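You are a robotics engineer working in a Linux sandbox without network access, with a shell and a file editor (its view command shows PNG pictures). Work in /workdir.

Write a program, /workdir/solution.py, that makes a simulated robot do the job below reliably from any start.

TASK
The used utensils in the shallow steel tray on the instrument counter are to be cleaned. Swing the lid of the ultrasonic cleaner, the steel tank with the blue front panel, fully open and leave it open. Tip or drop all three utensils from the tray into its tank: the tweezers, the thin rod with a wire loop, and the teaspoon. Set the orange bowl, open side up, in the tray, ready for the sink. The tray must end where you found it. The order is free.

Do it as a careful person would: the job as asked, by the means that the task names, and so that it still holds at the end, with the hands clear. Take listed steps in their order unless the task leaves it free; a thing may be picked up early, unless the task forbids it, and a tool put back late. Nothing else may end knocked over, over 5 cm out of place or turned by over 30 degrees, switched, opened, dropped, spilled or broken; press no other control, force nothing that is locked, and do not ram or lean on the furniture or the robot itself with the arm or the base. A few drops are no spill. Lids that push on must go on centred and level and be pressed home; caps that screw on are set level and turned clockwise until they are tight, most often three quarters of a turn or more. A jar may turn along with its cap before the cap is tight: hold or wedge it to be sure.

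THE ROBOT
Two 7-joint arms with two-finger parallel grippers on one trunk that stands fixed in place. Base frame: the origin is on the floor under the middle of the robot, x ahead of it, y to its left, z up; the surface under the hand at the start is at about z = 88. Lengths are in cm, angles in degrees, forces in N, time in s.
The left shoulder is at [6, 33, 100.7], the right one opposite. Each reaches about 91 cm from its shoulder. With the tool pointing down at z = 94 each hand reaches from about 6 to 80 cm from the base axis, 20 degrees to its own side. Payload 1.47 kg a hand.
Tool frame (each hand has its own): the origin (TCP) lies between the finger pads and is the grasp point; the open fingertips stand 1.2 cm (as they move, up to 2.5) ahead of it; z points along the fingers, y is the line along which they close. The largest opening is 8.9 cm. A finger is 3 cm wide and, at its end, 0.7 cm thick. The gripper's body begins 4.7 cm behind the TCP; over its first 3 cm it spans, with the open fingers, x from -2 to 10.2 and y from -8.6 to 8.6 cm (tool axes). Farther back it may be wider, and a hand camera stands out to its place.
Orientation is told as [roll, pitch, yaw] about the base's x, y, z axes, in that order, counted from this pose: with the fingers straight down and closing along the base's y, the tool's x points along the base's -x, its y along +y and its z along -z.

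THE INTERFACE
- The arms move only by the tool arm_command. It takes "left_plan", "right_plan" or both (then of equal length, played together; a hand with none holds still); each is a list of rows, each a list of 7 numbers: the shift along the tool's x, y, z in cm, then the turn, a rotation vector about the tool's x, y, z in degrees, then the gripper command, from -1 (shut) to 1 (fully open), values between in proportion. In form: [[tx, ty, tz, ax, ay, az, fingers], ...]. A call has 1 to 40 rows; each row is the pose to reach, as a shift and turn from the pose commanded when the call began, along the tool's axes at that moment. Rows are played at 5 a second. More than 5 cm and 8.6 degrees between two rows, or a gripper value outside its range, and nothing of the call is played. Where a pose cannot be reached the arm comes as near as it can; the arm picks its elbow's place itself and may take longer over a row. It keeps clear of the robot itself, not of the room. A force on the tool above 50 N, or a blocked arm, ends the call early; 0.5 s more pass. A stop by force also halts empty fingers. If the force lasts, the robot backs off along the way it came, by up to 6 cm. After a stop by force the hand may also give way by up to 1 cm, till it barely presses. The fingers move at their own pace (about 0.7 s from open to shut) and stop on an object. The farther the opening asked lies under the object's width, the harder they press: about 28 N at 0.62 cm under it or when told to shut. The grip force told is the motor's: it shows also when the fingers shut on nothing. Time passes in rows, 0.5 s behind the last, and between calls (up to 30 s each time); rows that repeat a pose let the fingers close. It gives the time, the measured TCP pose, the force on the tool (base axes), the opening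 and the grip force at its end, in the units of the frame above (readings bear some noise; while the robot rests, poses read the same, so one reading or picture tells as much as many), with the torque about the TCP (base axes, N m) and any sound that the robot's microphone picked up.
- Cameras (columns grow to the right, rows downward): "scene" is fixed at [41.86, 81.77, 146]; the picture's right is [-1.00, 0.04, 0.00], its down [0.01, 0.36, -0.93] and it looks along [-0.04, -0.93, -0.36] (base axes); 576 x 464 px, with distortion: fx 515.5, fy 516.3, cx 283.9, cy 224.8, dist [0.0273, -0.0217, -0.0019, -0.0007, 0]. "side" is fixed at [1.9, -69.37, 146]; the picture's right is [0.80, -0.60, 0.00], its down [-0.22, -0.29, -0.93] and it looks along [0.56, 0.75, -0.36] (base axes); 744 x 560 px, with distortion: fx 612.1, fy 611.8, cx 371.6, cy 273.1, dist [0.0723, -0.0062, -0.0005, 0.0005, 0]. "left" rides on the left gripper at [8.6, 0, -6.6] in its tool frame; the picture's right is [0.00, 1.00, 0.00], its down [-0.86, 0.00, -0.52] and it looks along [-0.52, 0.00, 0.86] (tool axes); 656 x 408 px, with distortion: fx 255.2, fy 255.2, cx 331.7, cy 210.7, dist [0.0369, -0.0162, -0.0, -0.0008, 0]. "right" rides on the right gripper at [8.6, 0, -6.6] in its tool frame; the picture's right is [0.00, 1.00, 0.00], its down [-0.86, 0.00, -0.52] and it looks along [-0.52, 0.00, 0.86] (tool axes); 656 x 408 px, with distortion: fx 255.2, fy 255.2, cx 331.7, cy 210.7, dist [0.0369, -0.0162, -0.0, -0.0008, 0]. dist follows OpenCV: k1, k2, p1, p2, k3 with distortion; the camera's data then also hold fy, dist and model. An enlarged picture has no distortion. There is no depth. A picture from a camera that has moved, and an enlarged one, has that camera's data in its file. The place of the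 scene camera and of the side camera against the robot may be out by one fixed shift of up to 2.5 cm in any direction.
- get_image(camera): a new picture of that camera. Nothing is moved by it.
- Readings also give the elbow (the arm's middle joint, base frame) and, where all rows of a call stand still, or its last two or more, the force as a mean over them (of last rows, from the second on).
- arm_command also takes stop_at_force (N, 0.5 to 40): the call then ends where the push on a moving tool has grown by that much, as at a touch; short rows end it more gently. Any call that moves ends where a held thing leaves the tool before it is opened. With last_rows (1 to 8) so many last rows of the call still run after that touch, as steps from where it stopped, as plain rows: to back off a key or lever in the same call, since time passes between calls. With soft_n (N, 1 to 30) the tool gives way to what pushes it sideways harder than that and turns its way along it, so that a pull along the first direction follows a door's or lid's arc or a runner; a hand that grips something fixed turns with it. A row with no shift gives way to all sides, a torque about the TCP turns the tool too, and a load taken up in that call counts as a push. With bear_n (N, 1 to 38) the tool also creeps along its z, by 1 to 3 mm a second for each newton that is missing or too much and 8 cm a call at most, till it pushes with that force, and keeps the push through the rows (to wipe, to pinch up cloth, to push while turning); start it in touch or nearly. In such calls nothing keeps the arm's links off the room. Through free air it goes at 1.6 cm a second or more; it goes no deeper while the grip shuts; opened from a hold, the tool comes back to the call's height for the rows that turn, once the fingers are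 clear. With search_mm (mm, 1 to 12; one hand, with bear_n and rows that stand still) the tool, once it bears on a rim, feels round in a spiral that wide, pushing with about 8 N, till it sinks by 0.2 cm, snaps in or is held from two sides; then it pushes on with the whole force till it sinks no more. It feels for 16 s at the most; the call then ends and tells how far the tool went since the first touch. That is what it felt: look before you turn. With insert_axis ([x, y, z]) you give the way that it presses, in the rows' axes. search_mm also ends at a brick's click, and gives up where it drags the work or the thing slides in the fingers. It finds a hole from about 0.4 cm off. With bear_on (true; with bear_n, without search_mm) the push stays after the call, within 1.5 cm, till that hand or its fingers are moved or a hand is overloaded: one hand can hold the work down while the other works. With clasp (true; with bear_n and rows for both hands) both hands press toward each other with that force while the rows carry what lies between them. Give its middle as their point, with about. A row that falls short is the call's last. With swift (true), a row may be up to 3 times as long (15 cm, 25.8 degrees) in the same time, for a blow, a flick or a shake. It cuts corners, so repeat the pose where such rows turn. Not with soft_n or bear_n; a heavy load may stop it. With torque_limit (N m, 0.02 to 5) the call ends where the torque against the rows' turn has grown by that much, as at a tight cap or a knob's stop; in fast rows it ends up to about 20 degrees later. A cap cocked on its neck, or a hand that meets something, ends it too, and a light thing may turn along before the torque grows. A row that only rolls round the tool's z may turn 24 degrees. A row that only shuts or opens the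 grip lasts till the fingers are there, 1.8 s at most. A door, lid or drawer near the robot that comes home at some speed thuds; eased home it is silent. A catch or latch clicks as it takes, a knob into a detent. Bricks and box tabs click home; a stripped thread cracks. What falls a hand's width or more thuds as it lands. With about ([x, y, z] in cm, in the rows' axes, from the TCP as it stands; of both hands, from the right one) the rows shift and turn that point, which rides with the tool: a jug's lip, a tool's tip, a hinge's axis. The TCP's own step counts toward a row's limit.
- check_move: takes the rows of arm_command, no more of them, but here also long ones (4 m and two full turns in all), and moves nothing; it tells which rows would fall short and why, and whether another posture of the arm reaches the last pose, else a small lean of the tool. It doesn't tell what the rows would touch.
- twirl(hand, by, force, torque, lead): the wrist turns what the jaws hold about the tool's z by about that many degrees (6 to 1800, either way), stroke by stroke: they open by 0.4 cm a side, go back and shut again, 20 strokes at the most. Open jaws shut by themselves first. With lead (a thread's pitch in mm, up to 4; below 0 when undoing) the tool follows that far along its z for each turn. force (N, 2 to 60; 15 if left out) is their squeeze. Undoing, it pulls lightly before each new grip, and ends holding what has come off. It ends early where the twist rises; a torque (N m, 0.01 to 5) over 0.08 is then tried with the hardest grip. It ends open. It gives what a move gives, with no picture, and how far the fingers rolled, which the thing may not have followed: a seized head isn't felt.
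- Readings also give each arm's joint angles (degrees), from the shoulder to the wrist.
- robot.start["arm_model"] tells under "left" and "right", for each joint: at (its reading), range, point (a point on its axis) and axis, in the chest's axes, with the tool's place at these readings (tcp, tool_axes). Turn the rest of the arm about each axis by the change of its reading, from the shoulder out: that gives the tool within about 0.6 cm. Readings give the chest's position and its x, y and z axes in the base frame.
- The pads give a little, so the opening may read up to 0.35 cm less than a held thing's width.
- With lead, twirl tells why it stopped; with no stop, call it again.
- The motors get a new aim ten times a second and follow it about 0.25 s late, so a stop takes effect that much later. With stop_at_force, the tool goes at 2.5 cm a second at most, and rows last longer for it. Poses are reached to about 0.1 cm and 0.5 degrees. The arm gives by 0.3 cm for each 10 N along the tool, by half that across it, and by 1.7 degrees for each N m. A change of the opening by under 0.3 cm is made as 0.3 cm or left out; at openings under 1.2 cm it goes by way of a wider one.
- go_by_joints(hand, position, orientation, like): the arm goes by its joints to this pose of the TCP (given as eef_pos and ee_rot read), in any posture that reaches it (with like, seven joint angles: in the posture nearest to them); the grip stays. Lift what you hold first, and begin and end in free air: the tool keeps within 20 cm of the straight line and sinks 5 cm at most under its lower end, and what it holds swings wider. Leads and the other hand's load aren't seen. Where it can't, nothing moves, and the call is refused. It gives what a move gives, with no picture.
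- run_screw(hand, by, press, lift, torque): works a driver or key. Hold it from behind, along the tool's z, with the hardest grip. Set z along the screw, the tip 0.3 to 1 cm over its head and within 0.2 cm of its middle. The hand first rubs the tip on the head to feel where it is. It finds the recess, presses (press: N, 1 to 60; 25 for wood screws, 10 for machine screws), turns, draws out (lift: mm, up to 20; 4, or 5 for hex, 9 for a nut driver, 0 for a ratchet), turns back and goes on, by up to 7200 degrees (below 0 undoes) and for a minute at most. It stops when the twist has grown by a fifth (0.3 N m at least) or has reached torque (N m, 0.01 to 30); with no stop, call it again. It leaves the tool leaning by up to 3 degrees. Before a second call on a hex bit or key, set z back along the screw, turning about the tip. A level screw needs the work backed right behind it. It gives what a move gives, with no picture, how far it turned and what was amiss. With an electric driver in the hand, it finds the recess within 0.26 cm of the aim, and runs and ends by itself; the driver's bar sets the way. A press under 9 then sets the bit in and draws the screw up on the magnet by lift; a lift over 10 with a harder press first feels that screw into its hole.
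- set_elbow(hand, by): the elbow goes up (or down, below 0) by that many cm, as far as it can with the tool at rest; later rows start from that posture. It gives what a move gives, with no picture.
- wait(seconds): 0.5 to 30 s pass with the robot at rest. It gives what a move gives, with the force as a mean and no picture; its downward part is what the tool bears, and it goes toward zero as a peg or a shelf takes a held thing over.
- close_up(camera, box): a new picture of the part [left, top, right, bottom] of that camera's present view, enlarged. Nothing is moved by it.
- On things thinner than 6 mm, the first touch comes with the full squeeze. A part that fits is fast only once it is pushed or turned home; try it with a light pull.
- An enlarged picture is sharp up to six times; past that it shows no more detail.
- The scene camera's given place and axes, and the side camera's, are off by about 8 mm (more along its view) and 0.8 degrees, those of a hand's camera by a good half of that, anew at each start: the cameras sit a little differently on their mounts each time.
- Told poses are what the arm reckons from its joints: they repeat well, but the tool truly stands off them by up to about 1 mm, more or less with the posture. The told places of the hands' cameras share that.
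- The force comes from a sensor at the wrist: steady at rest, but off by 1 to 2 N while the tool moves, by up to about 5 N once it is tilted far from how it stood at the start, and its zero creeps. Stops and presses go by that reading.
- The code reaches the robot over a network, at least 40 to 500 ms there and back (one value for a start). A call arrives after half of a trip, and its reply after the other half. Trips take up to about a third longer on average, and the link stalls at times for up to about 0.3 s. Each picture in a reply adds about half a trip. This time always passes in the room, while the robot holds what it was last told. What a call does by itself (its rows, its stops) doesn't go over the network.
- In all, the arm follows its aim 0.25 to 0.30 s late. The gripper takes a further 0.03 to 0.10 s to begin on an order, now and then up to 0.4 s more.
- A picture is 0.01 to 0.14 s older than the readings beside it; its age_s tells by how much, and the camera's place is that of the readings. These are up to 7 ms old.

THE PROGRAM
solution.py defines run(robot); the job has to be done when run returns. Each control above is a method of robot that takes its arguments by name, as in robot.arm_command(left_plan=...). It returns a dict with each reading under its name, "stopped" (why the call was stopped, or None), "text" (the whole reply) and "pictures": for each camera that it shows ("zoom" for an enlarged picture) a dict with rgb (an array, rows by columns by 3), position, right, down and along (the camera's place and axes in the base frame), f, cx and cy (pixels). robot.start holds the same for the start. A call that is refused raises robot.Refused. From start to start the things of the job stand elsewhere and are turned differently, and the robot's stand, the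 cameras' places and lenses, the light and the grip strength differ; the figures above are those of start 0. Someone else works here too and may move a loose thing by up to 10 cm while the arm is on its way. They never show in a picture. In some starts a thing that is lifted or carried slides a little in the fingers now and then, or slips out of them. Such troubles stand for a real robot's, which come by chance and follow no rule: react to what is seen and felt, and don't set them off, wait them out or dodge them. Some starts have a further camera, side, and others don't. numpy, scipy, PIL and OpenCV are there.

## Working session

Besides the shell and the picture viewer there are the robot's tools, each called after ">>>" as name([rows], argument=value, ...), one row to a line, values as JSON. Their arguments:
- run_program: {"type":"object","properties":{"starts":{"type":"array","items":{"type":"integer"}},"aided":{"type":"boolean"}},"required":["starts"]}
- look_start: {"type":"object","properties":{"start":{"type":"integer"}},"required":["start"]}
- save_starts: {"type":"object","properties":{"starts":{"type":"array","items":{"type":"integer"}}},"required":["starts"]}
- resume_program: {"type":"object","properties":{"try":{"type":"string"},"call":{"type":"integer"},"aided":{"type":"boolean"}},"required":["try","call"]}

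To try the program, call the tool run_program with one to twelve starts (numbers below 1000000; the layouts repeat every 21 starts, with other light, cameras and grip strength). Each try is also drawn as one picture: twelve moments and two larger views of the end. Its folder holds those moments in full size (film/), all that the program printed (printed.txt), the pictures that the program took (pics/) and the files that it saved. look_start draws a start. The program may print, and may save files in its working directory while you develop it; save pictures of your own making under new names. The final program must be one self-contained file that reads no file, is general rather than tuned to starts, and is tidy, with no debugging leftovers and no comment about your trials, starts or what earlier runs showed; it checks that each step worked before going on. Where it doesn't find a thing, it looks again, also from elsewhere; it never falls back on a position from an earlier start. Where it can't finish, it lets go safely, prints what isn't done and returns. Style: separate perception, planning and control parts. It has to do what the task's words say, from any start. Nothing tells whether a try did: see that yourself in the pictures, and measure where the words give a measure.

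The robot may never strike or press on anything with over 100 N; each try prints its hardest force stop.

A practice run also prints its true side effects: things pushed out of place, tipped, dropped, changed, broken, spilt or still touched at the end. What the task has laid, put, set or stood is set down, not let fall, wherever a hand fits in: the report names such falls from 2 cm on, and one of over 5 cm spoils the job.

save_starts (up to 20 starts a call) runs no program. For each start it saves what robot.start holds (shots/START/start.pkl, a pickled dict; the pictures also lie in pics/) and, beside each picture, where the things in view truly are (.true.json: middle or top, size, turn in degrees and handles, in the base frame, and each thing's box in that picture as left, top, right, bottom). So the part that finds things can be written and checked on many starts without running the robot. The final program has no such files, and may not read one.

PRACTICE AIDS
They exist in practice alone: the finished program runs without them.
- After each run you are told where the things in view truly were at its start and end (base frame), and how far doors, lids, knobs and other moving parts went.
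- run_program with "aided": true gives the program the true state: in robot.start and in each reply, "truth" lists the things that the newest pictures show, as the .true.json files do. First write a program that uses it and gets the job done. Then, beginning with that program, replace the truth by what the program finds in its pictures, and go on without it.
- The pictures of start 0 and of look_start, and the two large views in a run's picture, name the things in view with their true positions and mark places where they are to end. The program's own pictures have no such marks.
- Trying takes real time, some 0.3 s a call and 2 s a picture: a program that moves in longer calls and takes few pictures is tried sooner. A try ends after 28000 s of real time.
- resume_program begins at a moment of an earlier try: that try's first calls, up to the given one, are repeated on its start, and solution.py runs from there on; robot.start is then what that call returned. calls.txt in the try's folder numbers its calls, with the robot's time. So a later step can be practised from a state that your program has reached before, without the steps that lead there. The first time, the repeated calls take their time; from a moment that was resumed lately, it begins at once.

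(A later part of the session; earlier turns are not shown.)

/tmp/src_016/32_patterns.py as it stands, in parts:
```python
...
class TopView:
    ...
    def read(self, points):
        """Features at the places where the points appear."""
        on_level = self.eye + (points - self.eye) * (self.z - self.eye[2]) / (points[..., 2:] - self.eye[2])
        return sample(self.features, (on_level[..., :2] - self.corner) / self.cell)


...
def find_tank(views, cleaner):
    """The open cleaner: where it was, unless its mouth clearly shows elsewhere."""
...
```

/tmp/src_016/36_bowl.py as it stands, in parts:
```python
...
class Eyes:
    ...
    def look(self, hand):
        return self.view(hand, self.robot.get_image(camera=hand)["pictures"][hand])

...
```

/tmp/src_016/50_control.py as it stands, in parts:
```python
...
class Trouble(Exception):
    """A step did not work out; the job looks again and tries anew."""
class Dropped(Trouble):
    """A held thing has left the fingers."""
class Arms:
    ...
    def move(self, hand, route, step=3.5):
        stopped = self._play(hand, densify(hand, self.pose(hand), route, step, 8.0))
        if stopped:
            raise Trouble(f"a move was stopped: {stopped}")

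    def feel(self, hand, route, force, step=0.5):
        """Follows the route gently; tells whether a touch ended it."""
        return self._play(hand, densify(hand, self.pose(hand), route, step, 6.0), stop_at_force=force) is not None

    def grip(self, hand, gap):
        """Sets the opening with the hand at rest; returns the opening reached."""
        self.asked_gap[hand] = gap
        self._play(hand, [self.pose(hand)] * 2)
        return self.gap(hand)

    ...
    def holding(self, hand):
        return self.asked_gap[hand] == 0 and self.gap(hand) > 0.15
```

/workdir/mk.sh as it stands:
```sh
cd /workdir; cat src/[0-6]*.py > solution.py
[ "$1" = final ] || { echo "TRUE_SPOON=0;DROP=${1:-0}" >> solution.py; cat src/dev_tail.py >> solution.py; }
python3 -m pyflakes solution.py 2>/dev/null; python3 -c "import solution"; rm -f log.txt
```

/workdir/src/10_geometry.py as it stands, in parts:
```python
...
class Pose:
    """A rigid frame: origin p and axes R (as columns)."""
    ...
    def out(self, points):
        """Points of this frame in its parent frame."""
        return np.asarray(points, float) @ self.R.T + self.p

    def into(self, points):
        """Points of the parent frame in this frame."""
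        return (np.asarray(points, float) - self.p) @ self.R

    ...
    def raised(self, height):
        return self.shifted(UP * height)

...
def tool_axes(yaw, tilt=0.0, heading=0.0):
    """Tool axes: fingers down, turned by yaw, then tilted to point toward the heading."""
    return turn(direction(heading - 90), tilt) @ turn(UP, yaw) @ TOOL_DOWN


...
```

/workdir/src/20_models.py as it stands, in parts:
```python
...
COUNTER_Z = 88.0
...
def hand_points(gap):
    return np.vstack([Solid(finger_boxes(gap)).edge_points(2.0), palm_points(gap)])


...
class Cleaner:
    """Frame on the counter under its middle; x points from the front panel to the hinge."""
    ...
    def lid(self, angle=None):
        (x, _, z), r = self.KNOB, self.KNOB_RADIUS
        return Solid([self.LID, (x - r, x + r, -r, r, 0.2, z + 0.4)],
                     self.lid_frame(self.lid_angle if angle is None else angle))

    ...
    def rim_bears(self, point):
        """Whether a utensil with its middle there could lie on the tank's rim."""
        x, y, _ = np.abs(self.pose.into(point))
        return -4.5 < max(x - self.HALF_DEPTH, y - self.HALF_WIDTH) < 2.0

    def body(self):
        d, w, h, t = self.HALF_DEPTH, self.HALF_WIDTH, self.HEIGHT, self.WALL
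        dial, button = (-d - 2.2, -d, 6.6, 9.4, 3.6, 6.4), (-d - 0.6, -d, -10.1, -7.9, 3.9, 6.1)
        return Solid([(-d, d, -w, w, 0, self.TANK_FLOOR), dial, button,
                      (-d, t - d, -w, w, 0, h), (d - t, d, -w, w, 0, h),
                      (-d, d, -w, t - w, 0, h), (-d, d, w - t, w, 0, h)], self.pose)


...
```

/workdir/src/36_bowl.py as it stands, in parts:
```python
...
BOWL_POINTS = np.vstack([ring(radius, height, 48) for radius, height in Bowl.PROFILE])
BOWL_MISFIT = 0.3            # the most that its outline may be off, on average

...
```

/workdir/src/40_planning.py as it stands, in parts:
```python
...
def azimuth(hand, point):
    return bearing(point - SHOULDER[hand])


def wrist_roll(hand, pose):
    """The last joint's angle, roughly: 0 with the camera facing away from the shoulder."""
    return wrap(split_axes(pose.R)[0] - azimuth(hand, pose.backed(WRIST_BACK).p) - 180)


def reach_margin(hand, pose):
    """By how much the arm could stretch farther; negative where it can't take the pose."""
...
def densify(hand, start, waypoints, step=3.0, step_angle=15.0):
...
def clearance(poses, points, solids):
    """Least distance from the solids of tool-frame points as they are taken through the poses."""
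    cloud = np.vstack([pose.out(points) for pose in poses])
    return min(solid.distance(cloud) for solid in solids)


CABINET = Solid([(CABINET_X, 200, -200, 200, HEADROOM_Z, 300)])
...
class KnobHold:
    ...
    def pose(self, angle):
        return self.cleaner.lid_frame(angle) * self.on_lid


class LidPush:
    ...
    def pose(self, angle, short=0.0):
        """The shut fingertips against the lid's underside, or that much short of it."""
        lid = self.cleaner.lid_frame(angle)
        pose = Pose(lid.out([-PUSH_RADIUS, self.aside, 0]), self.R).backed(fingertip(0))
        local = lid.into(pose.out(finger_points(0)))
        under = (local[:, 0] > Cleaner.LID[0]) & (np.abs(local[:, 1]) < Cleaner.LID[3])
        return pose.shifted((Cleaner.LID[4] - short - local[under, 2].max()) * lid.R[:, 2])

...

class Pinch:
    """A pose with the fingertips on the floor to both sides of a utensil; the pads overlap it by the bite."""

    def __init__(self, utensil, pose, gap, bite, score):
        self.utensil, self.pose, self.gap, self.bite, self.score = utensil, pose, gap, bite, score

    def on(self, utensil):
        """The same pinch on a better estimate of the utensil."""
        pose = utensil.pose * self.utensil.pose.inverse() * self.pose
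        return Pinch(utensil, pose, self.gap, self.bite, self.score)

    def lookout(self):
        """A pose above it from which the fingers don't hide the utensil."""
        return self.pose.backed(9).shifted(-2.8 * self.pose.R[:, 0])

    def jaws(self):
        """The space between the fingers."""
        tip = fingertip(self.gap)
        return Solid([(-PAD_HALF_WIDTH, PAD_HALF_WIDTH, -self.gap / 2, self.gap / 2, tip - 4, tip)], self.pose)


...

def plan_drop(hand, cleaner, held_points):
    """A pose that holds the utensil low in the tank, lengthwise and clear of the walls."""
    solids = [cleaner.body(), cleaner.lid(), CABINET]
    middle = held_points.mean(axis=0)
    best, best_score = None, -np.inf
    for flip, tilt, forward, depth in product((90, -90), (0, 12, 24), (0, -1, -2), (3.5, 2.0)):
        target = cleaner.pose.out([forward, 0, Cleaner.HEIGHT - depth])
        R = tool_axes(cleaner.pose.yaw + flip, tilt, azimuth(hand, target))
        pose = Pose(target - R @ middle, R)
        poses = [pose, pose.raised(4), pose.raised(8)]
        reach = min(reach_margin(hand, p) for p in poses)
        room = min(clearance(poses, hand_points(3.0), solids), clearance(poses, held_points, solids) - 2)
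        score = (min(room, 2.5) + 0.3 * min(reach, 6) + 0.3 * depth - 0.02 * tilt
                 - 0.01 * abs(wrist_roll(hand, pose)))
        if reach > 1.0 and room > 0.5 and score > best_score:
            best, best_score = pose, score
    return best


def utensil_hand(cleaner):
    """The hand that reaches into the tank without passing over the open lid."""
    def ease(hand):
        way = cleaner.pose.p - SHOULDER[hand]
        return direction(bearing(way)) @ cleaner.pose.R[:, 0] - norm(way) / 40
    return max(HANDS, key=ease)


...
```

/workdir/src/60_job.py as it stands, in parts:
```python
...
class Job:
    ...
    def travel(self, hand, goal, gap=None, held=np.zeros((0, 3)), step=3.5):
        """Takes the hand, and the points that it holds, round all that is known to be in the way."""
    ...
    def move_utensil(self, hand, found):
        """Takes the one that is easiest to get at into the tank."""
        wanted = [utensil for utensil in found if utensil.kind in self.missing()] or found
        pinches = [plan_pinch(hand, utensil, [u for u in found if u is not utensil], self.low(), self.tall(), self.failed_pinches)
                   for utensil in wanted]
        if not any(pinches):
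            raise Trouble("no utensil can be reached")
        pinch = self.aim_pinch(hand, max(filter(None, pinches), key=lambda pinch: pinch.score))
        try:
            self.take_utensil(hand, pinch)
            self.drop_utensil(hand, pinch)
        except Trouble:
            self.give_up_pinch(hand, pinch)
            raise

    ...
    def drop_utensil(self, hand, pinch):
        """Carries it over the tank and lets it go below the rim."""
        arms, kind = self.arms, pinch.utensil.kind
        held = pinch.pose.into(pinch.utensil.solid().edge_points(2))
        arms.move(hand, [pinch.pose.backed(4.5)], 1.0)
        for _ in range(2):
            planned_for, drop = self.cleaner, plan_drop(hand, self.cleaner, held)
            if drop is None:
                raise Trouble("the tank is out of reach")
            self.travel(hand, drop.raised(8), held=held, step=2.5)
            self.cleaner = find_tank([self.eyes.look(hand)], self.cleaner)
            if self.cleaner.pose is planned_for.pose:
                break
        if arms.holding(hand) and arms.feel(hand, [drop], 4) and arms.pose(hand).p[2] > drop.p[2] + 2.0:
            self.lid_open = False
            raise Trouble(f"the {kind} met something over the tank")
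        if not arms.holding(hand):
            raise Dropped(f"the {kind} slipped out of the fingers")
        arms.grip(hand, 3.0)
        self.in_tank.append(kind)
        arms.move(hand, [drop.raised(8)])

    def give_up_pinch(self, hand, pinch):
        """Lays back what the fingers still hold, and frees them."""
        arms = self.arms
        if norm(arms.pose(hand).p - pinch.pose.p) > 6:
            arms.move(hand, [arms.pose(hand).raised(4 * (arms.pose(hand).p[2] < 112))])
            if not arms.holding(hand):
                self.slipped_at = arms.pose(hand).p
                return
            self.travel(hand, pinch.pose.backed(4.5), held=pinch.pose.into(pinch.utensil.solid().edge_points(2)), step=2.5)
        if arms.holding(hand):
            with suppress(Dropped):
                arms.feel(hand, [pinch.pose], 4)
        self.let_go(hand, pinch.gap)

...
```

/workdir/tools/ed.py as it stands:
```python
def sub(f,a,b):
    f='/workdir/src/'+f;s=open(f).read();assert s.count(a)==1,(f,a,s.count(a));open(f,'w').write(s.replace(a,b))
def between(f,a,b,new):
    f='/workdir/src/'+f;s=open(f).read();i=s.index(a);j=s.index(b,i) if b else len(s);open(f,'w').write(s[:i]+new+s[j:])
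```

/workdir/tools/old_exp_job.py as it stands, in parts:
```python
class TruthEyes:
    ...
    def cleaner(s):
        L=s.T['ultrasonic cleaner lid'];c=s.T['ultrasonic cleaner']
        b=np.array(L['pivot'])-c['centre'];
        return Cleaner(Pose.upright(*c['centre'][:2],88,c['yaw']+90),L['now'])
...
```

View /workdir/v/a.png

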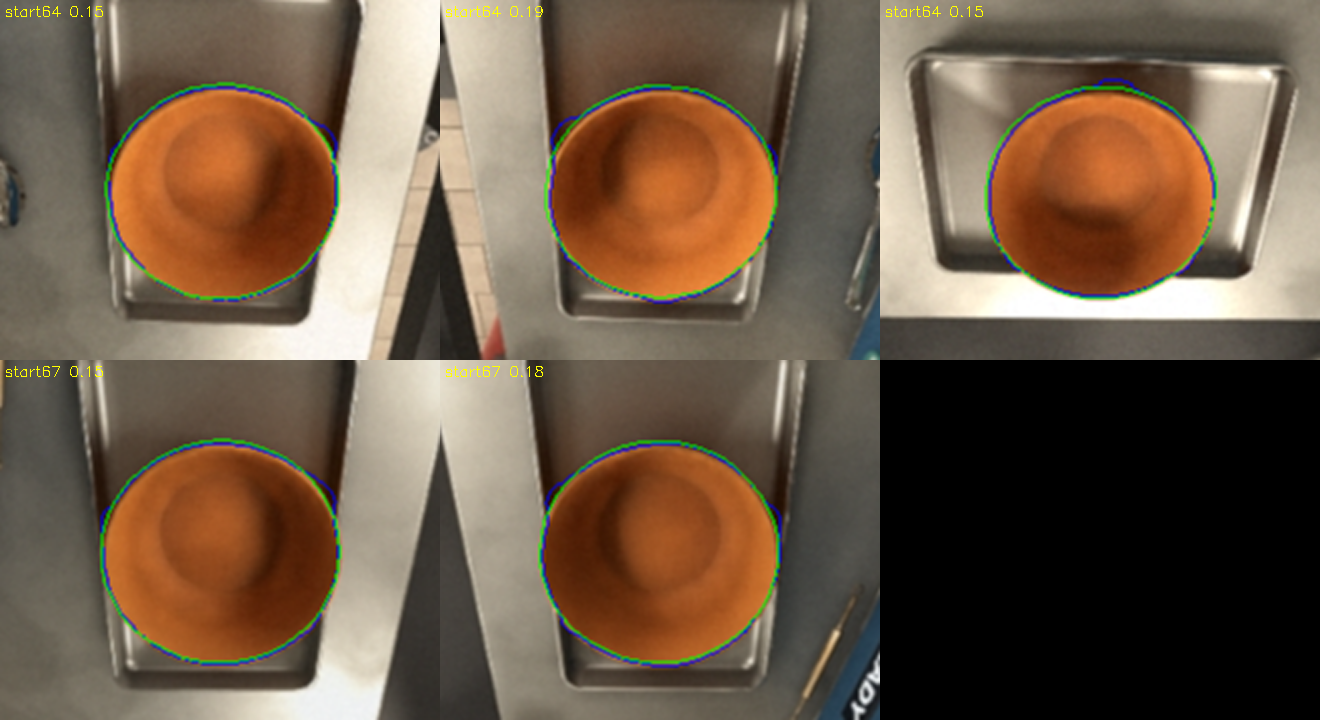

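```bash
cd /workdir; cat > /tmp/e.py <<'E'
exec(open('tools/ed.py').read())
sub('36_bowl.py','BOWL_MISFIT = 0.3 ','BOWL_MISFIT = 0.45')
sub('20_models.py','''        """Whether a utensil with its middle there could lie on the tank's rim."""
        x, y, _ = np.abs(self.pose.into(point))
        return -4.5 < max(x - self.HALF_DEPTH, y - self.HALF_WIDTH) < 2.0
''','''        """Whether a utensil with its middle there could lie on the tank's rim, clear of the lid."""
        x, y, _ = self.pose.into(point)
        return x < self.HALF_DEPTH - 3 and -4.5 < max(-x - self.HALF_DEPTH, abs(y) - self.HALF_WIDTH) < 2.0
''')
between('40_planning.py','def plan_drop(','def utensil_hand','''def plan_drop(hand, cleaner, held_points):
    """Two poses that hold the utensil lengthwise and clear of the walls: just over the tank, and low in it."""
    solids = [cleaner.body(), cleaner.lid(), CABINET]
    middle = held_points.mean(axis=0)
    best, best_score = None, -np.inf
    for flip, tilt, forward, depth in product((90, -90), (0, 12, 24), (0, -1, -2), (3.5, 2.0)):
        target = cleaner.pose.out([forward, 0, Cleaner.HEIGHT - depth])
        R = tool_axes(cleaner.pose.yaw + flip, tilt, azimuth(hand, target))
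        inside = Pose(target - R @ middle, R)
        over = inside.raised(COUNTER_Z + Cleaner.HEIGHT + OVER_RIM - inside.out(held_points)[:, 2].min())
        poses = [over] + densify(hand, over, [inside], 4.0)
        reach = min(reach_margin(hand, pose) for pose in poses)
        room = min(clearance(poses, hand_points(3.0), solids), clearance(poses, held_points, solids) - 2)
        score = (min(room, 2.5) + 0.3 * min(reach, 6) + 0.3 * depth - 0.02 * tilt
                 - 0.01 * abs(wrist_roll(hand, inside)))
        if reach > 1.0 and room > 0.5 and score > best_score:
            best, best_score = (over, inside), score
    return best


''')
sub('40_planning.py','''class Pinch:
''','''OVER_RIM = 2.6               # how high a utensil is carried over the tank's rim


class Pinch:
''')
between('60_job.py','        for _ in range(2):\n            planned_for','    def give_up_pinch','''        for _ in range(2):
            planned_for, plan = self.cleaner, plan_drop(hand, self.cleaner, held)
            if plan is None:
                raise Trouble("the tank is out of reach")
            over, inside = plan
            self.travel(hand, over, held=held, step=2.5)
            self.cleaner = find_tank([self.eyes.look(hand)], self.cleaner)
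            if self.cleaner.pose is planned_for.pose:
                break
        if arms.holding(hand) and arms.feel(hand, [inside], 4) and arms.pose(hand).p[2] > inside.p[2] + 2.0:
            self.lid_open = False
            raise Trouble(f"the {kind} met something over the tank")
        if not arms.holding(hand):
            raise Dropped(f"the {kind} slipped out of the fingers")
        arms.grip(hand, 3.0)
        self.in_tank.append(kind)
        arms.move(hand, [over])

''')
sub('60_job.py','''        if not any(pinches):
            raise''','''        if not any(pinches):
            self.phantoms += wanted
            raise''')
E
python3 /tmp/e.py; sh mk.sh 0; cat tools/planlid.py | head -30; cat tools/summ.py
```

```text
import sys,time,os;sys.path.insert(0,'/workdir/tools');sys.path.insert(0,'/workdir')
os.chdir('/tmp')
from geo import load
from solution import *
for s in range(21):
    d,T=load(s);d['truth']=list(T.values())
    class R: start=d
    e=TruthEyes(R,None);cl=e.cleaner()
    cl.lid_angle=100;U=utensil_hand(cl)
    us=e.utensils();tray=e.tray();low=[tray.walls(),e.bowl().solid()];tall=[cl.body(),cl.lid()]
    out=[];t=time.time()
    while us:
        ps=[plan_pinch(U,u,[v.solid() for v in us if v is not u]+low,tall) for u in us]
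        p=max((p for p in ps if p),key=lambda p:p.score);us.remove(p.utensil)
        out.append((p.utensil.kind[:3],round(float(p.score),2),p.gap,p.utensil.pose.into(p.pose.out([0,0,2.45]))[:2].round(1).tolist(),round(norm(split_axes(p.pose.R)[1]))))
    print(s,U,out,plan_bowl(e.bowl(),tray,tall),round(time.time()-t,1))
import json,glob,pickle,sys
import numpy as np
for s in range(int(sys.argv[1]),int(sys.argv[2])):
    T={}
    for f in glob.glob(f'shots/{s}/pics/*.true.json'):
        for t in json.load(open(f))['things']: T[t['name']]=t
    d=pickle.load(open(f'shots/{s}/start.pkl','rb'))
    print('==',s,list(d['pictures']),d['left_eef_pos'],d['right_eef_pos'],d['chest position'], d['pictures']['right']['rgb'].shape, d['pictures']['right']['f'])
    for n in sorted(T):
        t=T[n]
        if 'dial' in n or 'button' in n: continue
        print('  ',n[-14:].ljust(14),{k:v for k,v in t.items() if k not in('name','box','moves','tilt','now')})
```

>>> run_program(starts=[103,104,107,108,109,110,111,112], aided=true)

```text
start 103: the program ran to its end; ended at 305 s after 152 calls; force stops 0; side effects: none; picture: runs/018_start103/film.png
truly, at the start (base frame, cm): ultrasonic cleaner lid middle [57.9, -5.0, 106.5], turned to -0.0 degrees (shut 0.0, open 100.0); used tweezers middle [36.5, -5.0, 88.8], turned 93.0 degrees; ultrasonic cleaner middle [58.0, -5.0, 97.0], turned -90.0 degrees; used extractor middle [31.5, -5.0, 88.7], turned 93.0 degrees; teaspoon middle [29.5, -5.0, 89.1], turned 90.0 degrees; orange mask bowl middle [27.6, 16.9, 90.6], turned -33.0 degrees; used instrument tray middle [34.0, -5.0, 89.2], turned 90.0 degrees; ultrasonic cleaner start button middle [49.6, -14.0, 93.0], slid to -0.0 (shut 0.0, open 0.2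); ultrasonic cleaner minutes dial middle [48.7, 3.0, 93.0], turned to 0.0 degrees (shut 0.0, open 120.0)
truly, at the end (base frame, cm): ultrasonic cleaner lid middle [68.0, -5.0, 115.1], turned to 100.0 degrees (shut 0.0, open 100.0); used tweezers middle [57.0, -8.2, 97.9], turned 115.0 degrees; ultrasonic cleaner middle [58.0, -5.0, 97.0], turned -90.0 degrees; used extractor middle [60.7, -5.2, 97.7], turned 87.0 degrees; teaspoon middle [57.9, -5.6, 98.4], turned 88.0 degrees; orange mask bowl middle [33.9, -5.4, 91.0], turned -35.0 degrees; used instrument tray middle [34.0, -5.0, 89.2], turned 90.0 degrees; tweezers pouch middle [41.0, 39.0, 88.5], turned -90.0 degrees; pouch sealer seconds dial middle [49.5, 57.3, 93.8], turned to 0.0 degrees (shut 0.0, open 120.0); extractor pouch middle [41.0, 50.0, 88.5], turned -86.0 degrees; tap spout middle [70.7, -59.0, 113.0], turned to 0.0 degrees (shut 0.0, open 60.0); ultrasonic cleaner start button middle [49.6, -14.0, 93.0], slid to -0.0 (shut 0.0, open 0.2); disinfectant spray trigger middle [76.1, 37.0, 106.0], turned to -0.0 degrees (shut 0.0, open 20.0)
truly, parts that move: ultrasonic cleaner lid turns from 0 (shut) to 100 (open) degrees: -0 at the start, -0 to 100 on the way, 100 at the end; ultrasonic cleaner start button slides from 0 (shut) to 2 (open) mm: -0 at the start, -0 to -0 on the way, -0 at the end; ultrasonic cleaner minutes dial turns from 0 (shut) to 120 (open) degrees: 0 at the start, 0 to 0 on the way, 0 at the end; pouch sealer seconds dial turns from 0 (shut) to 120 (open) degrees: 0 at the start, 0 to 0 on the way, 0 at the end; disinfectant spray trigger turns from 0 (shut) to 20 (open) degrees: -0 at the start, -0 to -0 on the way, -0 at the end; tap spout turns from 0 (shut) to 60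 (open) degrees: 0 at the start, 0 to 0 on the way, 0 at the end; instrument counter tray door turns from 0 (shut) to 100 (open) degrees: 0 at the start, 0 to 0 on the way, 0 at the end
A step failed: the held thing slipped out of the fingers.
A step failed: the held thing slipped out of the fingers.
Done.

start 104: the program ran to its end; ended at 255 s after 116 calls; force stops 0; side effects: none; picture: runs/018_start104/film.png
truly, at the start (base frame, cm): ultrasonic cleaner lid middle [61.8, -11.8, 106.5], turned to -0.0 degrees (shut 0.0, open 100.0); used tweezers middle [41.5, -5.0, 88.8], turned 93.0 degrees; ultrasonic cleaner middle [61.9, -11.8, 97.0], turned -107.0 degrees; used extractor middle [36.5, -5.0, 88.7], turned 93.0 degrees; teaspoon middle [34.5, -5.0, 89.1], turned 90.0 degrees; orange mask bowl middle [45.8, 15.3, 90.6], turned -9.0 degrees; used instrument tray middle [39.0, -5.0, 89.2], turned 90.0 degrees; ultrasonic cleaner start button middle [51.2, -18.0, 93.0], slid to -0.0 (shut 0.0, open 0.2)
truly, at the end (base frame, cm): ultrasonic cleaner lid middle [71.4, -14.7, 115.1], turned to 100.0 degrees (shut 0.0, open 100.0); used tweezers middle [62.3, -11.5, 97.8], turned 42.0 degrees; ultrasonic cleaner middle [61.9, -11.8, 97.0], turned -107.0 degrees; used extractor middle [60.1, -12.7, 98.5], turned 91.0 degrees; teaspoon middle [62.0, -12.2, 98.1], turned 86.0 degrees; orange mask bowl middle [39.0, -5.2, 91.0], turned -11.0 degrees; used instrument tray middle [39.0, -5.0, 89.2], turned 90.0 degrees; tweezers pouch middle [46.0, 39.0, 88.5], turned -90.0 degrees; extractor pouch middle [46.0, 50.0, 88.5], turned -86.0 degrees; ultrasonic cleaner start button middle [51.2, -18.0, 93.0], slid to -0.0 (shut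 0.0, open 0.2); pouch sealer seconds dial middle [54.5, 57.3, 93.8], turned to 0.0 degrees (shut 0.0, open 120.0)
truly, parts that move: ultrasonic cleaner lid turns from 0 (shut) to 100 (open) degrees: -0 at the start, -0 to 100 on the way, 100 at the end; ultrasonic cleaner start button slides from 0 (shut) to 2 (open) mm: -0 at the start, -0 to -0 on the way, -0 at the end; ultrasonic cleaner minutes dial turns from 0 (shut) to 120 (open) degrees: 0 at the start, 0 to 0 on the way, 0 at the end; pouch sealer seconds dial turns from 0 (shut) to 120 (open) degrees: 0 at the start, 0 to 0 on the way, 0 at the end; disinfectant spray trigger turns from 0 (shut) to 20 (open) degrees: -0 at the start, -0 to -0 on the way, -0 at the end; instrument counter tray door turns from 0 (shut) to 100 (open) degrees: 0 at the start, 0 to 0 on the way, 0 at the end; instrument counter pouch top drawer slides from 0 (shut) to 368 (open) mm: 0 at the start, 0 to 0 on the way, 0 at the end; instrument counter pouch second drawer slides from 0 (shut) to 368 (open) mm: 0 at the start, 0 to 0 on the way, 0 at the end
Done.

start 107: the program ran to its end; ended at 252 s after 117 calls; force stops 0; side effects: none; picture: runs/018_start107/film.png
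truly, at the start (base frame, cm): ultrasonic cleaner lid middle [57.6, -2.3, 106.5], turned to -0.0 degrees (shut 0.0, open 100.0); used tweezers middle [36.5, -5.0, 88.8], turned 93.0 degrees; ultrasonic cleaner middle [57.7, -2.3, 97.0], turned -82.0 degrees; used extractor middle [31.5, -5.0, 88.7], turned 93.0 degrees; teaspoon middle [29.5, -5.0, 89.1], turned 90.0 degrees; orange mask bowl middle [32.8, 16.6, 90.6], turned -11.0 degrees; used instrument tray middle [34.0, -5.0, 89.2], turned 90.0 degrees; ultrasonic cleaner minutes dial middle [47.4, 4.4, 93.0], turned to 0.0 degrees (shut 0.0, open 120.0); ultrasonic cleaner start button middle [50.6, -12.3, 93.0], slid to -0.0 (shut 0.0, open 0.2)
truly, at the end (base frame, cm): ultrasonic cleaner lid middle [67.6, -1.0, 115.1], turned to 100.0 degrees (shut 0.0, open 100.0); used tweezers middle [60.1, -1.7, 97.9], turned 95.0 degrees; ultrasonic cleaner middle [57.7, -2.3, 97.0], turned -82.0 degrees; used extractor middle [56.4, -5.5, 97.9], turned 122.0 degrees; teaspoon middle [57.5, -2.2, 98.1], turned 96.0 degrees; orange mask bowl middle [34.0, -5.4, 91.0], turned -14.0 degrees; used instrument tray middle [34.0, -5.0, 89.2], turned 90.0 degrees; tweezers pouch middle [41.0, 39.0, 88.5], turned -90.0 degrees; pouch sealer seconds dial middle [49.5, 57.3, 93.8], turned to 0.0 degrees (shut 0.0, open 120.0); extractor pouch middle [41.0, 50.0, 88.5], turned -86.0 degrees; tap spout middle [70.7, -59.0, 113.0], turned to 0.0 degrees (shut 0.0, open 60.0); ultrasonic cleaner start button middle [50.6, -12.3, 93.0], slid to -0.0 (shut 0.0, open 0.2); disinfectant spray trigger middle [76.1, 37.0, 106.0], turned to -0.0 degrees (shut 0.0, open 20.0)
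truly, parts that move: ultrasonic cleaner lid turns from 0 (shut) to 100 (open) degrees: -0 at the start, -0 to 100 on the way, 100 at the end; ultrasonic cleaner minutes dial turns from 0 (shut) to 120 (open) degrees: 0 at the start, 0 to 0 on the way, 0 at the end; ultrasonic cleaner start button slides from 0 (shut) to 2 (open) mm: -0 at the start, -0 to -0 on the way, -0 at the end; pouch sealer seconds dial turns from 0 (shut) to 120 (open) degrees: 0 at the start, 0 to 0 on the way, 0 at the end; disinfectant spray trigger turns from 0 (shut) to 20 (open) degrees: -0 at the start, -0 to -0 on the way, -0 at the end; tap spout turns from 0 (shut) to 60 (open) degrees: 0 at the start, 0 to 0 on the way, 0 at the end; instrument counter tray door turns from 0 (shut) to 100 (open) degrees: 0 at the start, 0 to 0 on the way, 0 at the end; instrument counter pouch top drawer slides from 0 (shut) to 368 (open) mm: 0 at the start, 0 to 0 on the way, 0 at the end
Done.

start 108: the program ran to its end; ended at 278 s after 133 calls; force stops 0; side effects: none; picture: runs/018_start108/film.png
truly, at the start (base frame, cm): ultrasonic cleaner lid middle [58.2, -0.1, 106.5], turned to -0.0 degrees (shut 0.0, open 100.0); used tweezers middle [36.5, -5.0, 88.8], turned 93.0 degrees; ultrasonic cleaner middle [58.2, -0.3, 97.0], turned -161.0 degrees; used extractor middle [31.5, -5.0, 88.7], turned 93.0 degrees; teaspoon middle [29.5, -5.0, 89.1], turned 90.0 degrees; orange mask bowl middle [40.7, 24.7, 90.6], turned -164.0 degrees; used instrument tray middle [34.0, -5.0, 89.2], turned 90.0 degrees
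truly, at the end (base frame, cm): ultrasonic cleaner lid middle [61.5, -9.7, 115.1], turned to 100.0 degrees (shut 0.0, open 100.0); used tweezers middle [59.1, -1.9, 97.9], turned -170.0 degrees; ultrasonic cleaner middle [58.2, -0.3, 97.0], turned -161.0 degrees; used extractor middle [58.1, 0.4, 97.7], turned -159.0 degrees; teaspoon middle [57.7, 2.0, 98.4], turned -180.0 degrees; orange mask bowl middle [33.8, -4.9, 91.0], turned -166.0 degrees; used instrument tray middle [34.0, -5.0, 89.2], turned 90.0 degrees; tweezers pouch middle [41.0, 39.0, 88.5], turned -90.0 degrees; extractor pouch middle [41.0, 50.0, 88.5], turned -86.0 degrees; tap spout middle [70.7, -59.0, 113.0], turned to 0.0 degrees (shut 0.0, open 60.0); disinfectant spray trigger middle [76.1, 37.0, 106.0], turned to -0.0 degrees (shut 0.0, open 20.0)
truly, parts that move: ultrasonic cleaner lid turns from 0 (shut) to 100 (open) degrees: -0 at the start, -0 to 100 on the way, 100 at the end; ultrasonic cleaner start button slides from 0 (shut) to 2 (open) mm: -0 at the start, -0 to -0 on the way, -0 at the end; ultrasonic cleaner minutes dial turns from 0 (shut) to 120 (open) degrees: 0 at the start, 0 to 0 on the way, 0 at the end; tap spout turns from 0 (shut) to 60 (open) degrees: 0 at the start, 0 to 0 on the way, 0 at the end; pouch sealer seconds dial turns from 0 (shut) to 120 (open) degrees: 0 at the start, 0 to 0 on the way, 0 at the end; disinfectant spray trigger turns from 0 (shut) to 20 (open) degrees: -0 at the start, -0 to -0 on the way, -0 at the end; instrument counter tray door turns from 0 (shut) to 100 (open) degrees: 0 at the start, 0 to 0 on the way, 0 at the end; instrument counter pouch top drawer slides from 0 (shut) to 368 (open) mm: 0 at the start, 0 to 0 on the way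, 0 at the end
A step failed: the held thing slipped out of the fingers.
Done.

start 109: the program ran to its end; ended at 243 s after 118 calls; force stops 0; side effects: none; picture: runs/018_start109/film.png
truly, at the start (base frame, cm): ultrasonic cleaner lid middle [54.3, -7.5, 106.5], turned to -0.0 degrees (shut 0.0, open 100.0); used tweezers middle [36.5, 0.0, 88.8], turned 93.0 degrees; ultrasonic cleaner middle [54.4, -7.5, 97.0], turned -103.0 degrees; used extractor middle [31.5, 0.0, 88.7], turned 93.0 degrees; teaspoon middle [29.5, 0.0, 89.1], turned 90.0 degrees; orange mask bowl middle [40.2, 22.2, 90.6], turned 53.0 degrees; used instrument tray middle [34.0, 0.0, 89.2], turned 90.0 degrees; ultrasonic cleaner start button middle [44.1, -14.3, 93.0], slid to -0.0 (shut 0.0, open 0.2); ultrasonic cleaner minutes dial middle [47.2, 2.4, 93.0], turned to 0.0 degrees (shut 0.0, open 120.0)
truly, at the end (base frame, cm): ultrasonic cleaner lid middle [64.1, -9.8, 115.1], turned to 100.0 degrees (shut 0.0, open 100.0); used tweezers middle [51.9, -6.4, 97.9], turned 59.0 degrees; ultrasonic cleaner middle [54.4, -7.5, 97.0], turned -103.0 degrees; used extractor middle [50.3, -6.5, 97.7], turned 66.0 degrees; teaspoon middle [54.1, -7.7, 98.1], turned 62.0 degrees; orange mask bowl middle [34.0, -0.3, 91.0], turned 53.0 degrees; used instrument tray middle [34.0, 0.0, 89.2], turned 90.0 degrees; tweezers pouch middle [41.0, 44.0, 88.5], turned -90.0 degrees; tap spout middle [70.7, -54.0, 113.0], turned to 0.0 degrees (shut 0.0, open 60.0); ultrasonic cleaner start button middle [44.1, -14.3, 93.0], slid to -0.0 (shut 0.0, open 0.2); extractor pouch middle [41.0, 55.0, 88.5], turned -86.0 degrees; measuring jug middle [64.6, 25.6, 95.5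], turned -170.0 degrees
truly, parts that move: ultrasonic cleaner lid turns from 0 (shut) to 100 (open) degrees: -0 at the start, -0 to 100 on the way, 100 at the end; ultrasonic cleaner start button slides from 0 (shut) to 2 (open) mm: -0 at the start, -0 to -0 on the way, -0 at the end; ultrasonic cleaner minutes dial turns from 0 (shut) to 120 (open) degrees: 0 at the start, 0 to 0 on the way, 0 at the end; tap spout turns from 0 (shut) to 60 (open) degrees: 0 at the start, 0 to 0 on the way, 0 at the end; pouch sealer seconds dial turns from 0 (shut) to 120 (open) degrees: 0 at the start, 0 to 0 on the way, 0 at the end; disinfectant spray trigger turns from 0 (shut) to 20 (open) degrees: -0 at the start, -0 to -0 on the way, -0 at the end; instrument counter tray door turns from 0 (shut) to 100 (open) degrees: 0 at the start, 0 to 0 on the way, 0 at the end; instrument counter pouch second drawer slides from 0 (shut) to 368 (open) mm: 0 at the start, 0 to 0 on the way, 0 at the end
Done.

start 110: the program ran to its end; ended at 245 s after 116 calls; force stops 0; side effects: none; picture: runs/018_start110/film.png
truly, at the start (base frame, cm): ultrasonic cleaner lid middle [58.8, -2.4, 106.5], turned to -0.0 degrees (shut 0.0, open 100.0); used tweezers middle [36.5, -5.0, 88.8], turned 93.0 degrees; ultrasonic cleaner middle [58.8, -2.6, 97.0], turned -176.0 degrees; used extractor middle [31.5, -5.0, 88.7], turned 93.0 degrees; teaspoon middle [29.5, -5.0, 89.1], turned 90.0 degrees; orange mask bowl middle [37.2, 20.3, 90.6], turned -113.0 degrees; used instrument tray middle [34.0, -5.0, 89.2], turned 90.0 degrees; ultrasonic cleaner start button middle [49.3, 5.2, 93.0], slid to -0.0 (shut 0.0, open 0.2)
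truly, at the end (base frame, cm): ultrasonic cleaner lid middle [59.5, -12.5, 115.1], turned to 100.0 degrees (shut 0.0, open 100.0); used tweezers middle [59.0, -2.6, 97.8], turned -174.0 degrees; ultrasonic cleaner middle [58.8, -2.6, 97.0], turned -176.0 degrees; used extractor middle [58.0, -1.6, 97.7], turned 3.0 degrees; teaspoon middle [59.8, -0.5, 98.1], turned -180.0 degrees; orange mask bowl middle [34.0, -5.2, 91.0], turned -115.0 degrees; used instrument tray middle [34.0, -5.0, 89.2], turned 90.0 degrees; tweezers pouch middle [41.0, 39.0, 88.5], turned -90.0 degrees; pouch sealer seconds dial middle [49.5, 57.3, 93.8], turned to 0.0 degrees (shut 0.0, open 120.0); extractor pouch middle [41.0, 50.0, 88.5], turned -86.0 degrees; tap spout middle [70.7, -59.0, 113.0], turned to 0.0 degrees (shut 0.0, open 60.0); disinfectant spray trigger middle [76.1, 37.0, 106.0], turned to -0.0 degrees (shut 0.0, open 20.0)
truly, parts that move: ultrasonic cleaner lid turns from 0 (shut) to 100 (open) degrees: -0 at the start, -0 to 100 on the way, 100 at the end; ultrasonic cleaner start button slides from 0 (shut) to 2 (open) mm: -0 at the start, -0 to -0 on the way, -0 at the end; tap spout turns from 0 (shut) to 60 (open) degrees: 0 at the start, 0 to 0 on the way, 0 at the end; pouch sealer seconds dial turns from 0 (shut) to 120 (open) degrees: 0 at the start, 0 to 0 on the way, 0 at the end; disinfectant spray trigger turns from 0 (shut) to 20 (open) degrees: -0 at the start, -0 to -0 on the way, -0 at the end; ultrasonic cleaner minutes dial turns from 0 (shut) to 120 (open) degrees: 0 at the start, 0 to 0 on the way, 0 at the end
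Done.

start 111: the program ran to its end; ended at 294 s after 117 calls; force stops 0; side effects: none; picture: runs/018_start111/film.png
truly, at the start (base frame, cm): ultrasonic cleaner lid middle [57.3, -4.4, 106.5], turned to -0.0 degrees (shut 0.0, open 100.0); used tweezers middle [41.5, -5.0, 88.8], turned 93.0 degrees; ultrasonic cleaner middle [57.4, -4.4, 97.0], turned -93.0 degrees; used extractor middle [36.5, -5.0, 88.7], turned 93.0 degrees; teaspoon middle [34.5, -5.0, 89.1], turned 90.0 degrees; orange mask bowl middle [40.9, 22.1, 90.6], turned 116.0 degrees; used instrument tray middle [39.0, -5.0, 89.2], turned 90.0 degrees; ultrasonic cleaner minutes dial middle [48.5, 4.0, 93.0], turned to 0.0 degrees (shut 0.0, open 120.0); ultrasonic cleaner start button middle [48.6, -13.0, 93.0], slid to -0.0 (shut 0.0, open 0.2)
truly, at the end (base frame, cm): ultrasonic cleaner lid middle [67.3, -4.9, 115.1], turned to 100.0 degrees (shut 0.0, open 100.0); used tweezers middle [62.4, -4.2, 97.8], turned 72.0 degrees; ultrasonic cleaner middle [57.4, -4.4, 97.0], turned -93.0 degrees; used extractor middle [56.3, -5.1, 97.7], turned 83.0 degrees; teaspoon middle [60.6, -4.6, 98.1], turned 73.0 degrees; orange mask bowl middle [38.7, -5.4, 91.0], turned 114.0 degrees; used instrument tray middle [39.0, -5.0, 89.2], turned 90.0 degrees; tweezers pouch middle [46.0, 39.0, 88.5], turned -90.0 degrees; extractor pouch middle [46.0, 50.0, 88.5], turned -86.0 degrees; pouch sealer seconds dial middle [54.5, 57.3, 93.8], turned to 0.0 degrees (shut 0.0, open 120.0); ultrasonic cleaner start button middle [48.6, -13.0, 93.0], slid to -0.0 (shut 0.0, open 0.2)
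truly, parts that move: ultrasonic cleaner lid turns from 0 (shut) to 100 (open) degrees: -0 at the start, -0 to 100 on the way, 100 at the end; ultrasonic cleaner minutes dial turns from 0 (shut) to 120 (open) degrees: 0 at the start, 0 to 0 on the way, 0 at the end; ultrasonic cleaner start button slides from 0 (shut) to 2 (open) mm: -0 at the start, -0 to -0 on the way, -0 at the end; pouch sealer seconds dial turns from 0 (shut) to 120 (open) degrees: 0 at the start, 0 to 0 on the way, 0 at the end; instrument counter tray door turns from 0 (shut) to 100 (open) degrees: 0 at the start, 0 to 0 on the way, 0 at the end; instrument counter pouch top drawer slides from 0 (shut) to 368 (open) mm: 0 at the start, 0 to 0 on the way, 0 at the end; disinfectant spray trigger turns from 0 (shut) to 20 (open) degrees: -0 at the start, -0 to -0 on the way, -0 at the end
Done.

start 112: the program ran to its end; ended at 298 s after 131 calls; force stops 0; side effects: none; picture: runs/018_start112/film.png
truly, at the start (base frame, cm): ultrasonic cleaner lid middle [51.6, -8.3, 106.5], turned to -0.0 degrees (shut 0.0, open 100.0); used tweezers middle [36.5, -5.0, 88.8], turned 93.0 degrees; ultrasonic cleaner middle [51.7, -8.3, 97.0], turned -91.0 degrees; used extractor middle [31.5, -5.0, 88.7], turned 93.0 degrees; teaspoon middle [29.5, -5.0, 89.1], turned 90.0 degrees; orange mask bowl middle [32.7, 20.6, 90.6], turned -151.0 degrees; used instrument tray middle [34.0, -5.0, 89.2], turned 90.0 degrees; ultrasonic cleaner minutes dial middle [42.5, -0.2, 93.0], turned to 0.0 degrees (shut 0.0, open 120.0); ultrasonic cleaner start button middle [43.2, -17.2, 93.0], slid to -0.0 (shut 0.0, open 0.2)
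truly, at the end (base frame, cm): ultrasonic cleaner lid middle [61.6, -8.4, 115.1], turned to 100.0 degrees (shut 0.0, open 100.0); used tweezers middle [50.2, -8.6, 97.8], turned 95.0 degrees; ultrasonic cleaner middle [51.7, -8.3, 97.0], turned -91.0 degrees; used extractor middle [48.5, -8.4, 97.7], turned 97.0 degrees; teaspoon middle [51.0, -6.1, 98.1], turned 97.0 degrees; orange mask bowl middle [33.7, -5.4, 91.0], turned -152.0 degrees; used instrument tray middle [33.9, -5.0, 89.2], turned 90.0 degrees; tweezers pouch middle [41.0, 39.0, 88.5], turned -90.0 degrees; ultrasonic cleaner start button middle [43.2, -17.2, 93.0], slid to -0.0 (shut 0.0, open 0.2); tap spout middle [70.7, -59.0, 113.0], turned to 0.0 degrees (shut 0.0, open 60.0)
truly, parts that move: ultrasonic cleaner lid turns from 0 (shut) to 100 (open) degrees: -0 at the start, -0 to 100 on the way, 100 at the end; ultrasonic cleaner minutes dial turns from 0 (shut) to 120 (open) degrees: 0 at the start, 0 to 0 on the way, 0 at the end; ultrasonic cleaner start button slides from 0 (shut) to 2 (open) mm: -0 at the start, -0 to -0 on the way, -0 at the end; pouch sealer seconds dial turns from 0 (shut) to 120 (open) degrees: 0 at the start, 0 to 0 on the way, 0 at the end; disinfectant spray trigger turns from 0 (shut) to 20 (open) degrees: -0 at the start, -0 to -0 on the way, -0 at the end; tap spout turns from 0 (shut) to 60 (open) degrees: 0 at the start, 0 to 0 on the way, 0 at the end; instrument counter pouch top drawer slides from 0 (shut) to 368 (open) mm: 0 at the start, 0 to 0 on the way, 0 at the end; instrument counter pouch second drawer slides from 0 (shut) to 368 (open) mm: 0 at the start, 0 to 0 on the way, 0 at the end
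A step failed: the fingers missed the tweezers.
Done.
```

```bash
cd /workdir; for s in 103 108 112; do echo == $s; grep -n -B9 -A3 "^SAY A step" runs/018_start$s/log.txt | cut -c1-200; done; grep -h "SEE find_tank" runs/018*/log.txt | cut -c1-150 | awk '{print $(NF-2),$(NF-1),$NF}' | tr '\n' ' '
```

```text
== 103
132-  #84 179.3 r 3 [32.79, -5.04, 92.49] [0, 0, -100] F [0.9, 0.0, 0.1] g 0.59 q [61, -13, -14, 138, -4, 55, -30] 
133-      truth used extractor [32.8, -5.1, 90.2] 80.0 0 None
134-  #85 180.5 l 0 [36.13, 37.85, 126.01] [0, 45, 179] F [-0.1, 0.0, -0.4] T [0.01, -0.08, 0.01] g 8.88 q [11, -61, -11, 131, -12, 64, 3] 
135-  #85 180.5 r 0 [32.78, -5.04, 92.46] [0, 0, -100] F [0.9, 0.0, 0.0] T [0.01, 0.14, -0.01] g 0.59 q [61, -13, -14, 138, -4, 55, -30] 
136-  #86 182.0 r 4 [32.76, -5.09, 95.61] [0, 0, -100] F [0.9, 0.2, 0.3] g 0.0 q [61, -16, -14, 134, -4, 61, -30] 
137-      truth used extractor [33.5, -5.3, 88.7] 79.0 90 None
138-  #87 182.9 r 16 [32.9, -5.03, 95.84] [0, 0, -100] F [0.6, -0.3, 0.2] g 0.0 q [61, -15, -14, 134, -4, 61, -30] stopped in row 1 (right hand): the held thing left the tool; the commanded 
139-  #88 184.2 r 2 [32.9, -5.04, 95.81] [0, 0, -100] F [0.6, 0.3, 0.2] g 1.6 q [61, -15, -14, 134, -4, 61, -30] 
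140-  #89 186.1 r 6 [32.91, -5.03, 101.84] [0, 0, -100] F [1.0, 0.0, 0.4] g 1.6 q [60, -18, -12, 126, -4, 71, -30] 
141:SAY A step failed: the held thing slipped out of the fingers.
142-  #90 187.3 r 2 [34.05, -4.65, 105.92] [0, 0, -90] F [0.9, 0.7, 0.4] g 1.6 q [61, -16, -14, 118, -4, 78, -41] 
143-  #91 189.0 r 2 [34.06, -4.65, 106.04] [0, 0, -90] F [0.9, 0.4, 0.3] g 8.88 q [61, -16, -14, 118, -4, 78, -41] 
144-  #92 close_up right [229, 32, 433, 268]
--
158-  #102 207.4 r 3 [33.41, -5.35, 92.48] [0, 0, -101] F [1.1, 0.0, 0.4] g 0.59 q [58, -13, -12, 138, -3, 55, -31] 
159-      truth used extractor [33.4, -5.3, 90.2] 79.0 90 None
160-  #103 208.5 l 0 [36.13, 37.85, 126.01] [0, 45, 179] F [-0.1, 0.0, -0.2] T [0.01, -0.05, 0.0] g 8.88 q [11, -61, -11, 131, -12, 64, 3] 
161-  #103 208.5 r 0 [33.41, -5.35, 92.45] [0, 0, -101] F [1.1, -0.2, 0.4] T [0.01, 0.14, -0.02] g 0.59 q [58, -13, -12, 138, -3, 55, -31] 
162-  #104 210.0 r 4 [33.47, -5.2, 95.57] [0, 0, -101] F [1.0, -0.1, 0.3] g 0.59 q [57, -14, -11, 134, -3, 61, -31] 
163-      truth used extractor [33.5, -5.2, 92.3] 79.0 90 None
164-  #105 211.0 r 16 [33.74, -5.26, 97.32] [1, 1, -100] F [0.8, 0.0, 0.4] g 0.0 q [57, -16, -11, 133, -4, 62, -32] stopped in row 1 (right hand): the held thing left the tool; the commanded 
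165-      truth used extractor [33.6, -5.2, 88.7] 79.0 90 None
166-  #106 212.1 r 2 [33.72, -5.33, 101.32] [1, 1, -100] F [0.8, 0.0, 0.2] g 0.0 q [57, -18, -10, 128, -4, 69, -32] 
167:SAY A step failed: the held thing slipped out of the fingers.
168-  #107 213.3 r 2 [34.06, -4.66, 106.02] [0, 0, -90] F [0.7, -0.2, 0.7] g 0.0 q [58, -16, -11, 118, -3, 78, -42] 
169-  #108 215.0 r 2 [34.07, -4.66, 106.01] [0, 0, -90] F [1.0, 0.0, 0.8] g 8.88 q [58, -16, -11, 118, -3, 78, -42] 
170-  #109 close_up right [229, 32, 433, 269]
== 108
95-  #64 136.9 l 3 [31.62, -9.04, 92.7] [0, -20, 92] F [-0.2, -0.1, -0.2] g 0.59 q [52, 21, 12, 95, -12, 83, -20] 
96-      truth used extractor [31.4, -5.5, 90.0] 92.0 0 None
97-  #65 138.0 l 0 [31.66, -9.03, 92.71] [0, -20, 92] F [-0.2, -0.4, -0.1] T [0.05, -0.02, 0.0] g 0.59 q [52, 21, 12, 95, -12, 83, -20] 
98-  #65 138.0 r 0 [36.07, -38.05, 125.88] [0, 45, 180] F [-0.5, -0.6, 0.3] T [0.06, 0.09, 0.13] g 8.89 q [8, -60, -10, 131, -9, 64, 1] 
99-  #66 139.4 l 4 [31.71, -10.07, 95.61] [0, -20, 92] F [-0.2, -0.1, -0.4] g 0.59 q [53, 22, 13, 89, -12, 88, -20] 
100-      truth used extractor [31.5, -6.6, 92.9] 92.0 0 None
101-  #67 141.7 l 19 [31.78, -10.0, 104.72] [0, -20, 92] F [0.3, -0.1, -0.5] g 0.0 q [54, 22, 13, 74, -12, 103, -22] stopped in row 5 (left hand): the held thing left the tool; the commanded p
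102-      truth used extractor [31.6, -8.0, 88.7] 92.0 0 None
103-  #68 142.7 l 2 [31.77, -9.99, 108.65] [0, -20, 92] F [0.0, -0.3, -0.6] g 0.0 q [54, 24, 13, 65, -13, 110, -23] 
104:SAY A step failed: the held thing slipped out of the fingers.
105-  #69 144.0 l 3 [34.2, -5.55, 105.98] [0, 0, 90] F [-0.8, -0.1, -0.1] g 0.0 q [43, 0, 11, 102, 0, 78, -36] 
106-  #70 145.6 l 2 [34.24, -5.53, 106.03] [0, 0, 90] F [-0.2, -0.4, -0.4] g 8.89 q [43, 0, 11, 102, 0, 78, -36] 
107-  #71 close_up left [232, 34, 434, 267]
== 112
58-  #39 101.7 l 0 [35.98, 37.84, 126.05] [0, 45, -180] F [0.1, 0.5, 0.8] T [-0.06, 0.09, -0.05] g 8.89 q [46, -69, -18, 128, -40, 79, 27] 
59-  #39 101.7 r 0 [35.94, -4.96, 95.42] [6, 0, -87] F [-0.3, -0.3, 0.0] T [0.06, -0.04, 0.0] g 2.01 q [72, -15, -25, 135, -13, 55, -39] 
60-  #40 104.4 r 9 [36.27, -4.95, 91.39] [6, 0, -87] F [-0.1, -0.3, 0.0] g 1.98 q [71, -11, -26, 138, -12, 48, -40] 
61-      truth used tweezers [34.3, -7.1, 88.8] 93.0 0 None
62-  #41 106.3 r 9 [36.25, -4.93, 91.14] [6, 0, -87] F [-0.2, -0.3, 0.4] g 1.98 q [71, -11, -26, 138, -12, 48, -40] stopped in row 5 (right hand): the force on the tool changed by as much as 
63-  #42 107.3 r 1 [36.25, -4.93, 91.14] [6, 0, -87] F [-0.2, -0.4, 0.2] g 1.98 q [71, -11, -26, 138, -12, 48, -40] 
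64-  #43 108.8 r 2 [36.24, -4.92, 91.24] [6, 0, -87] F [-0.1, -0.4, -0.2] g 0.0 q [71, -11, -26, 138, -12, 48, -40] 
65-  #44 110.2 r 2 [36.24, -4.92, 91.23] [6, 0, -87] F [-0.2, -0.3, -0.1] g 2.01 q [71, -11, -26, 138, -12, 48, -40] 
66-  #45 112.1 r 5 [35.68, -4.96, 97.19] [6, 0, -87] F [-0.2, -0.1, -0.2] g 2.01 q [70, -17, -23, 133, -12, 59, -39] 
67:SAY A step failed: the fingers missed the tweezers.
68-  #46 113.6 r 3 [34.08, -4.57, 105.91] [0, 0, -90] F [0.0, -0.4, -0.4] g 2.01 q [70, -17, -22, 118, -6, 78, -39] 
69-  #47 115.5 r 2 [34.09, -4.57, 105.97] [0, 0, -90] F [0.0, -0.6, -0.2] g 8.89 q [70, -16, -22, 117, -6, 78, -39] 
70-  #48 close_up right [231, 27, 435, 264]
[0.6 0.6 0.31] [0.5 0.56 1.54] [0.54 0.61 1.84] [0.53 0.6 2.16] [0.62 0.62 0.22] [0.49 0.56 2.01] [0.53 0.53 2.13] [0.53 0.59 1.49] 0.56 0.5 ] [0.44 0.5 1.96] [0.42 0.55 1.85] [0.39 0.51 2.21] [0.48 0.49 1.09] 0.49 0.4 ] [0.58 0.58 0.44] [0.54 0.57 1.41] [0.61 0.61 0.85] [0.4 0.56 1.76] [0.5 0.61 1.73] [0.49 0.54 2.02] [0.58 0.58 0.41] [0.46 0.48 2.77] [0.58 0.59 1.24] [0.48 0.54 2.91] [0.59 0.59 0.29] [0.48 0.51 1.97] [0.46 0.48 0.57] [0.51 0.54 1.81] [0.59 0.63 0.54] [0.42 0.42 1.21] [0.48 0.48 1.45] 0.48 1.7 ] 
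```

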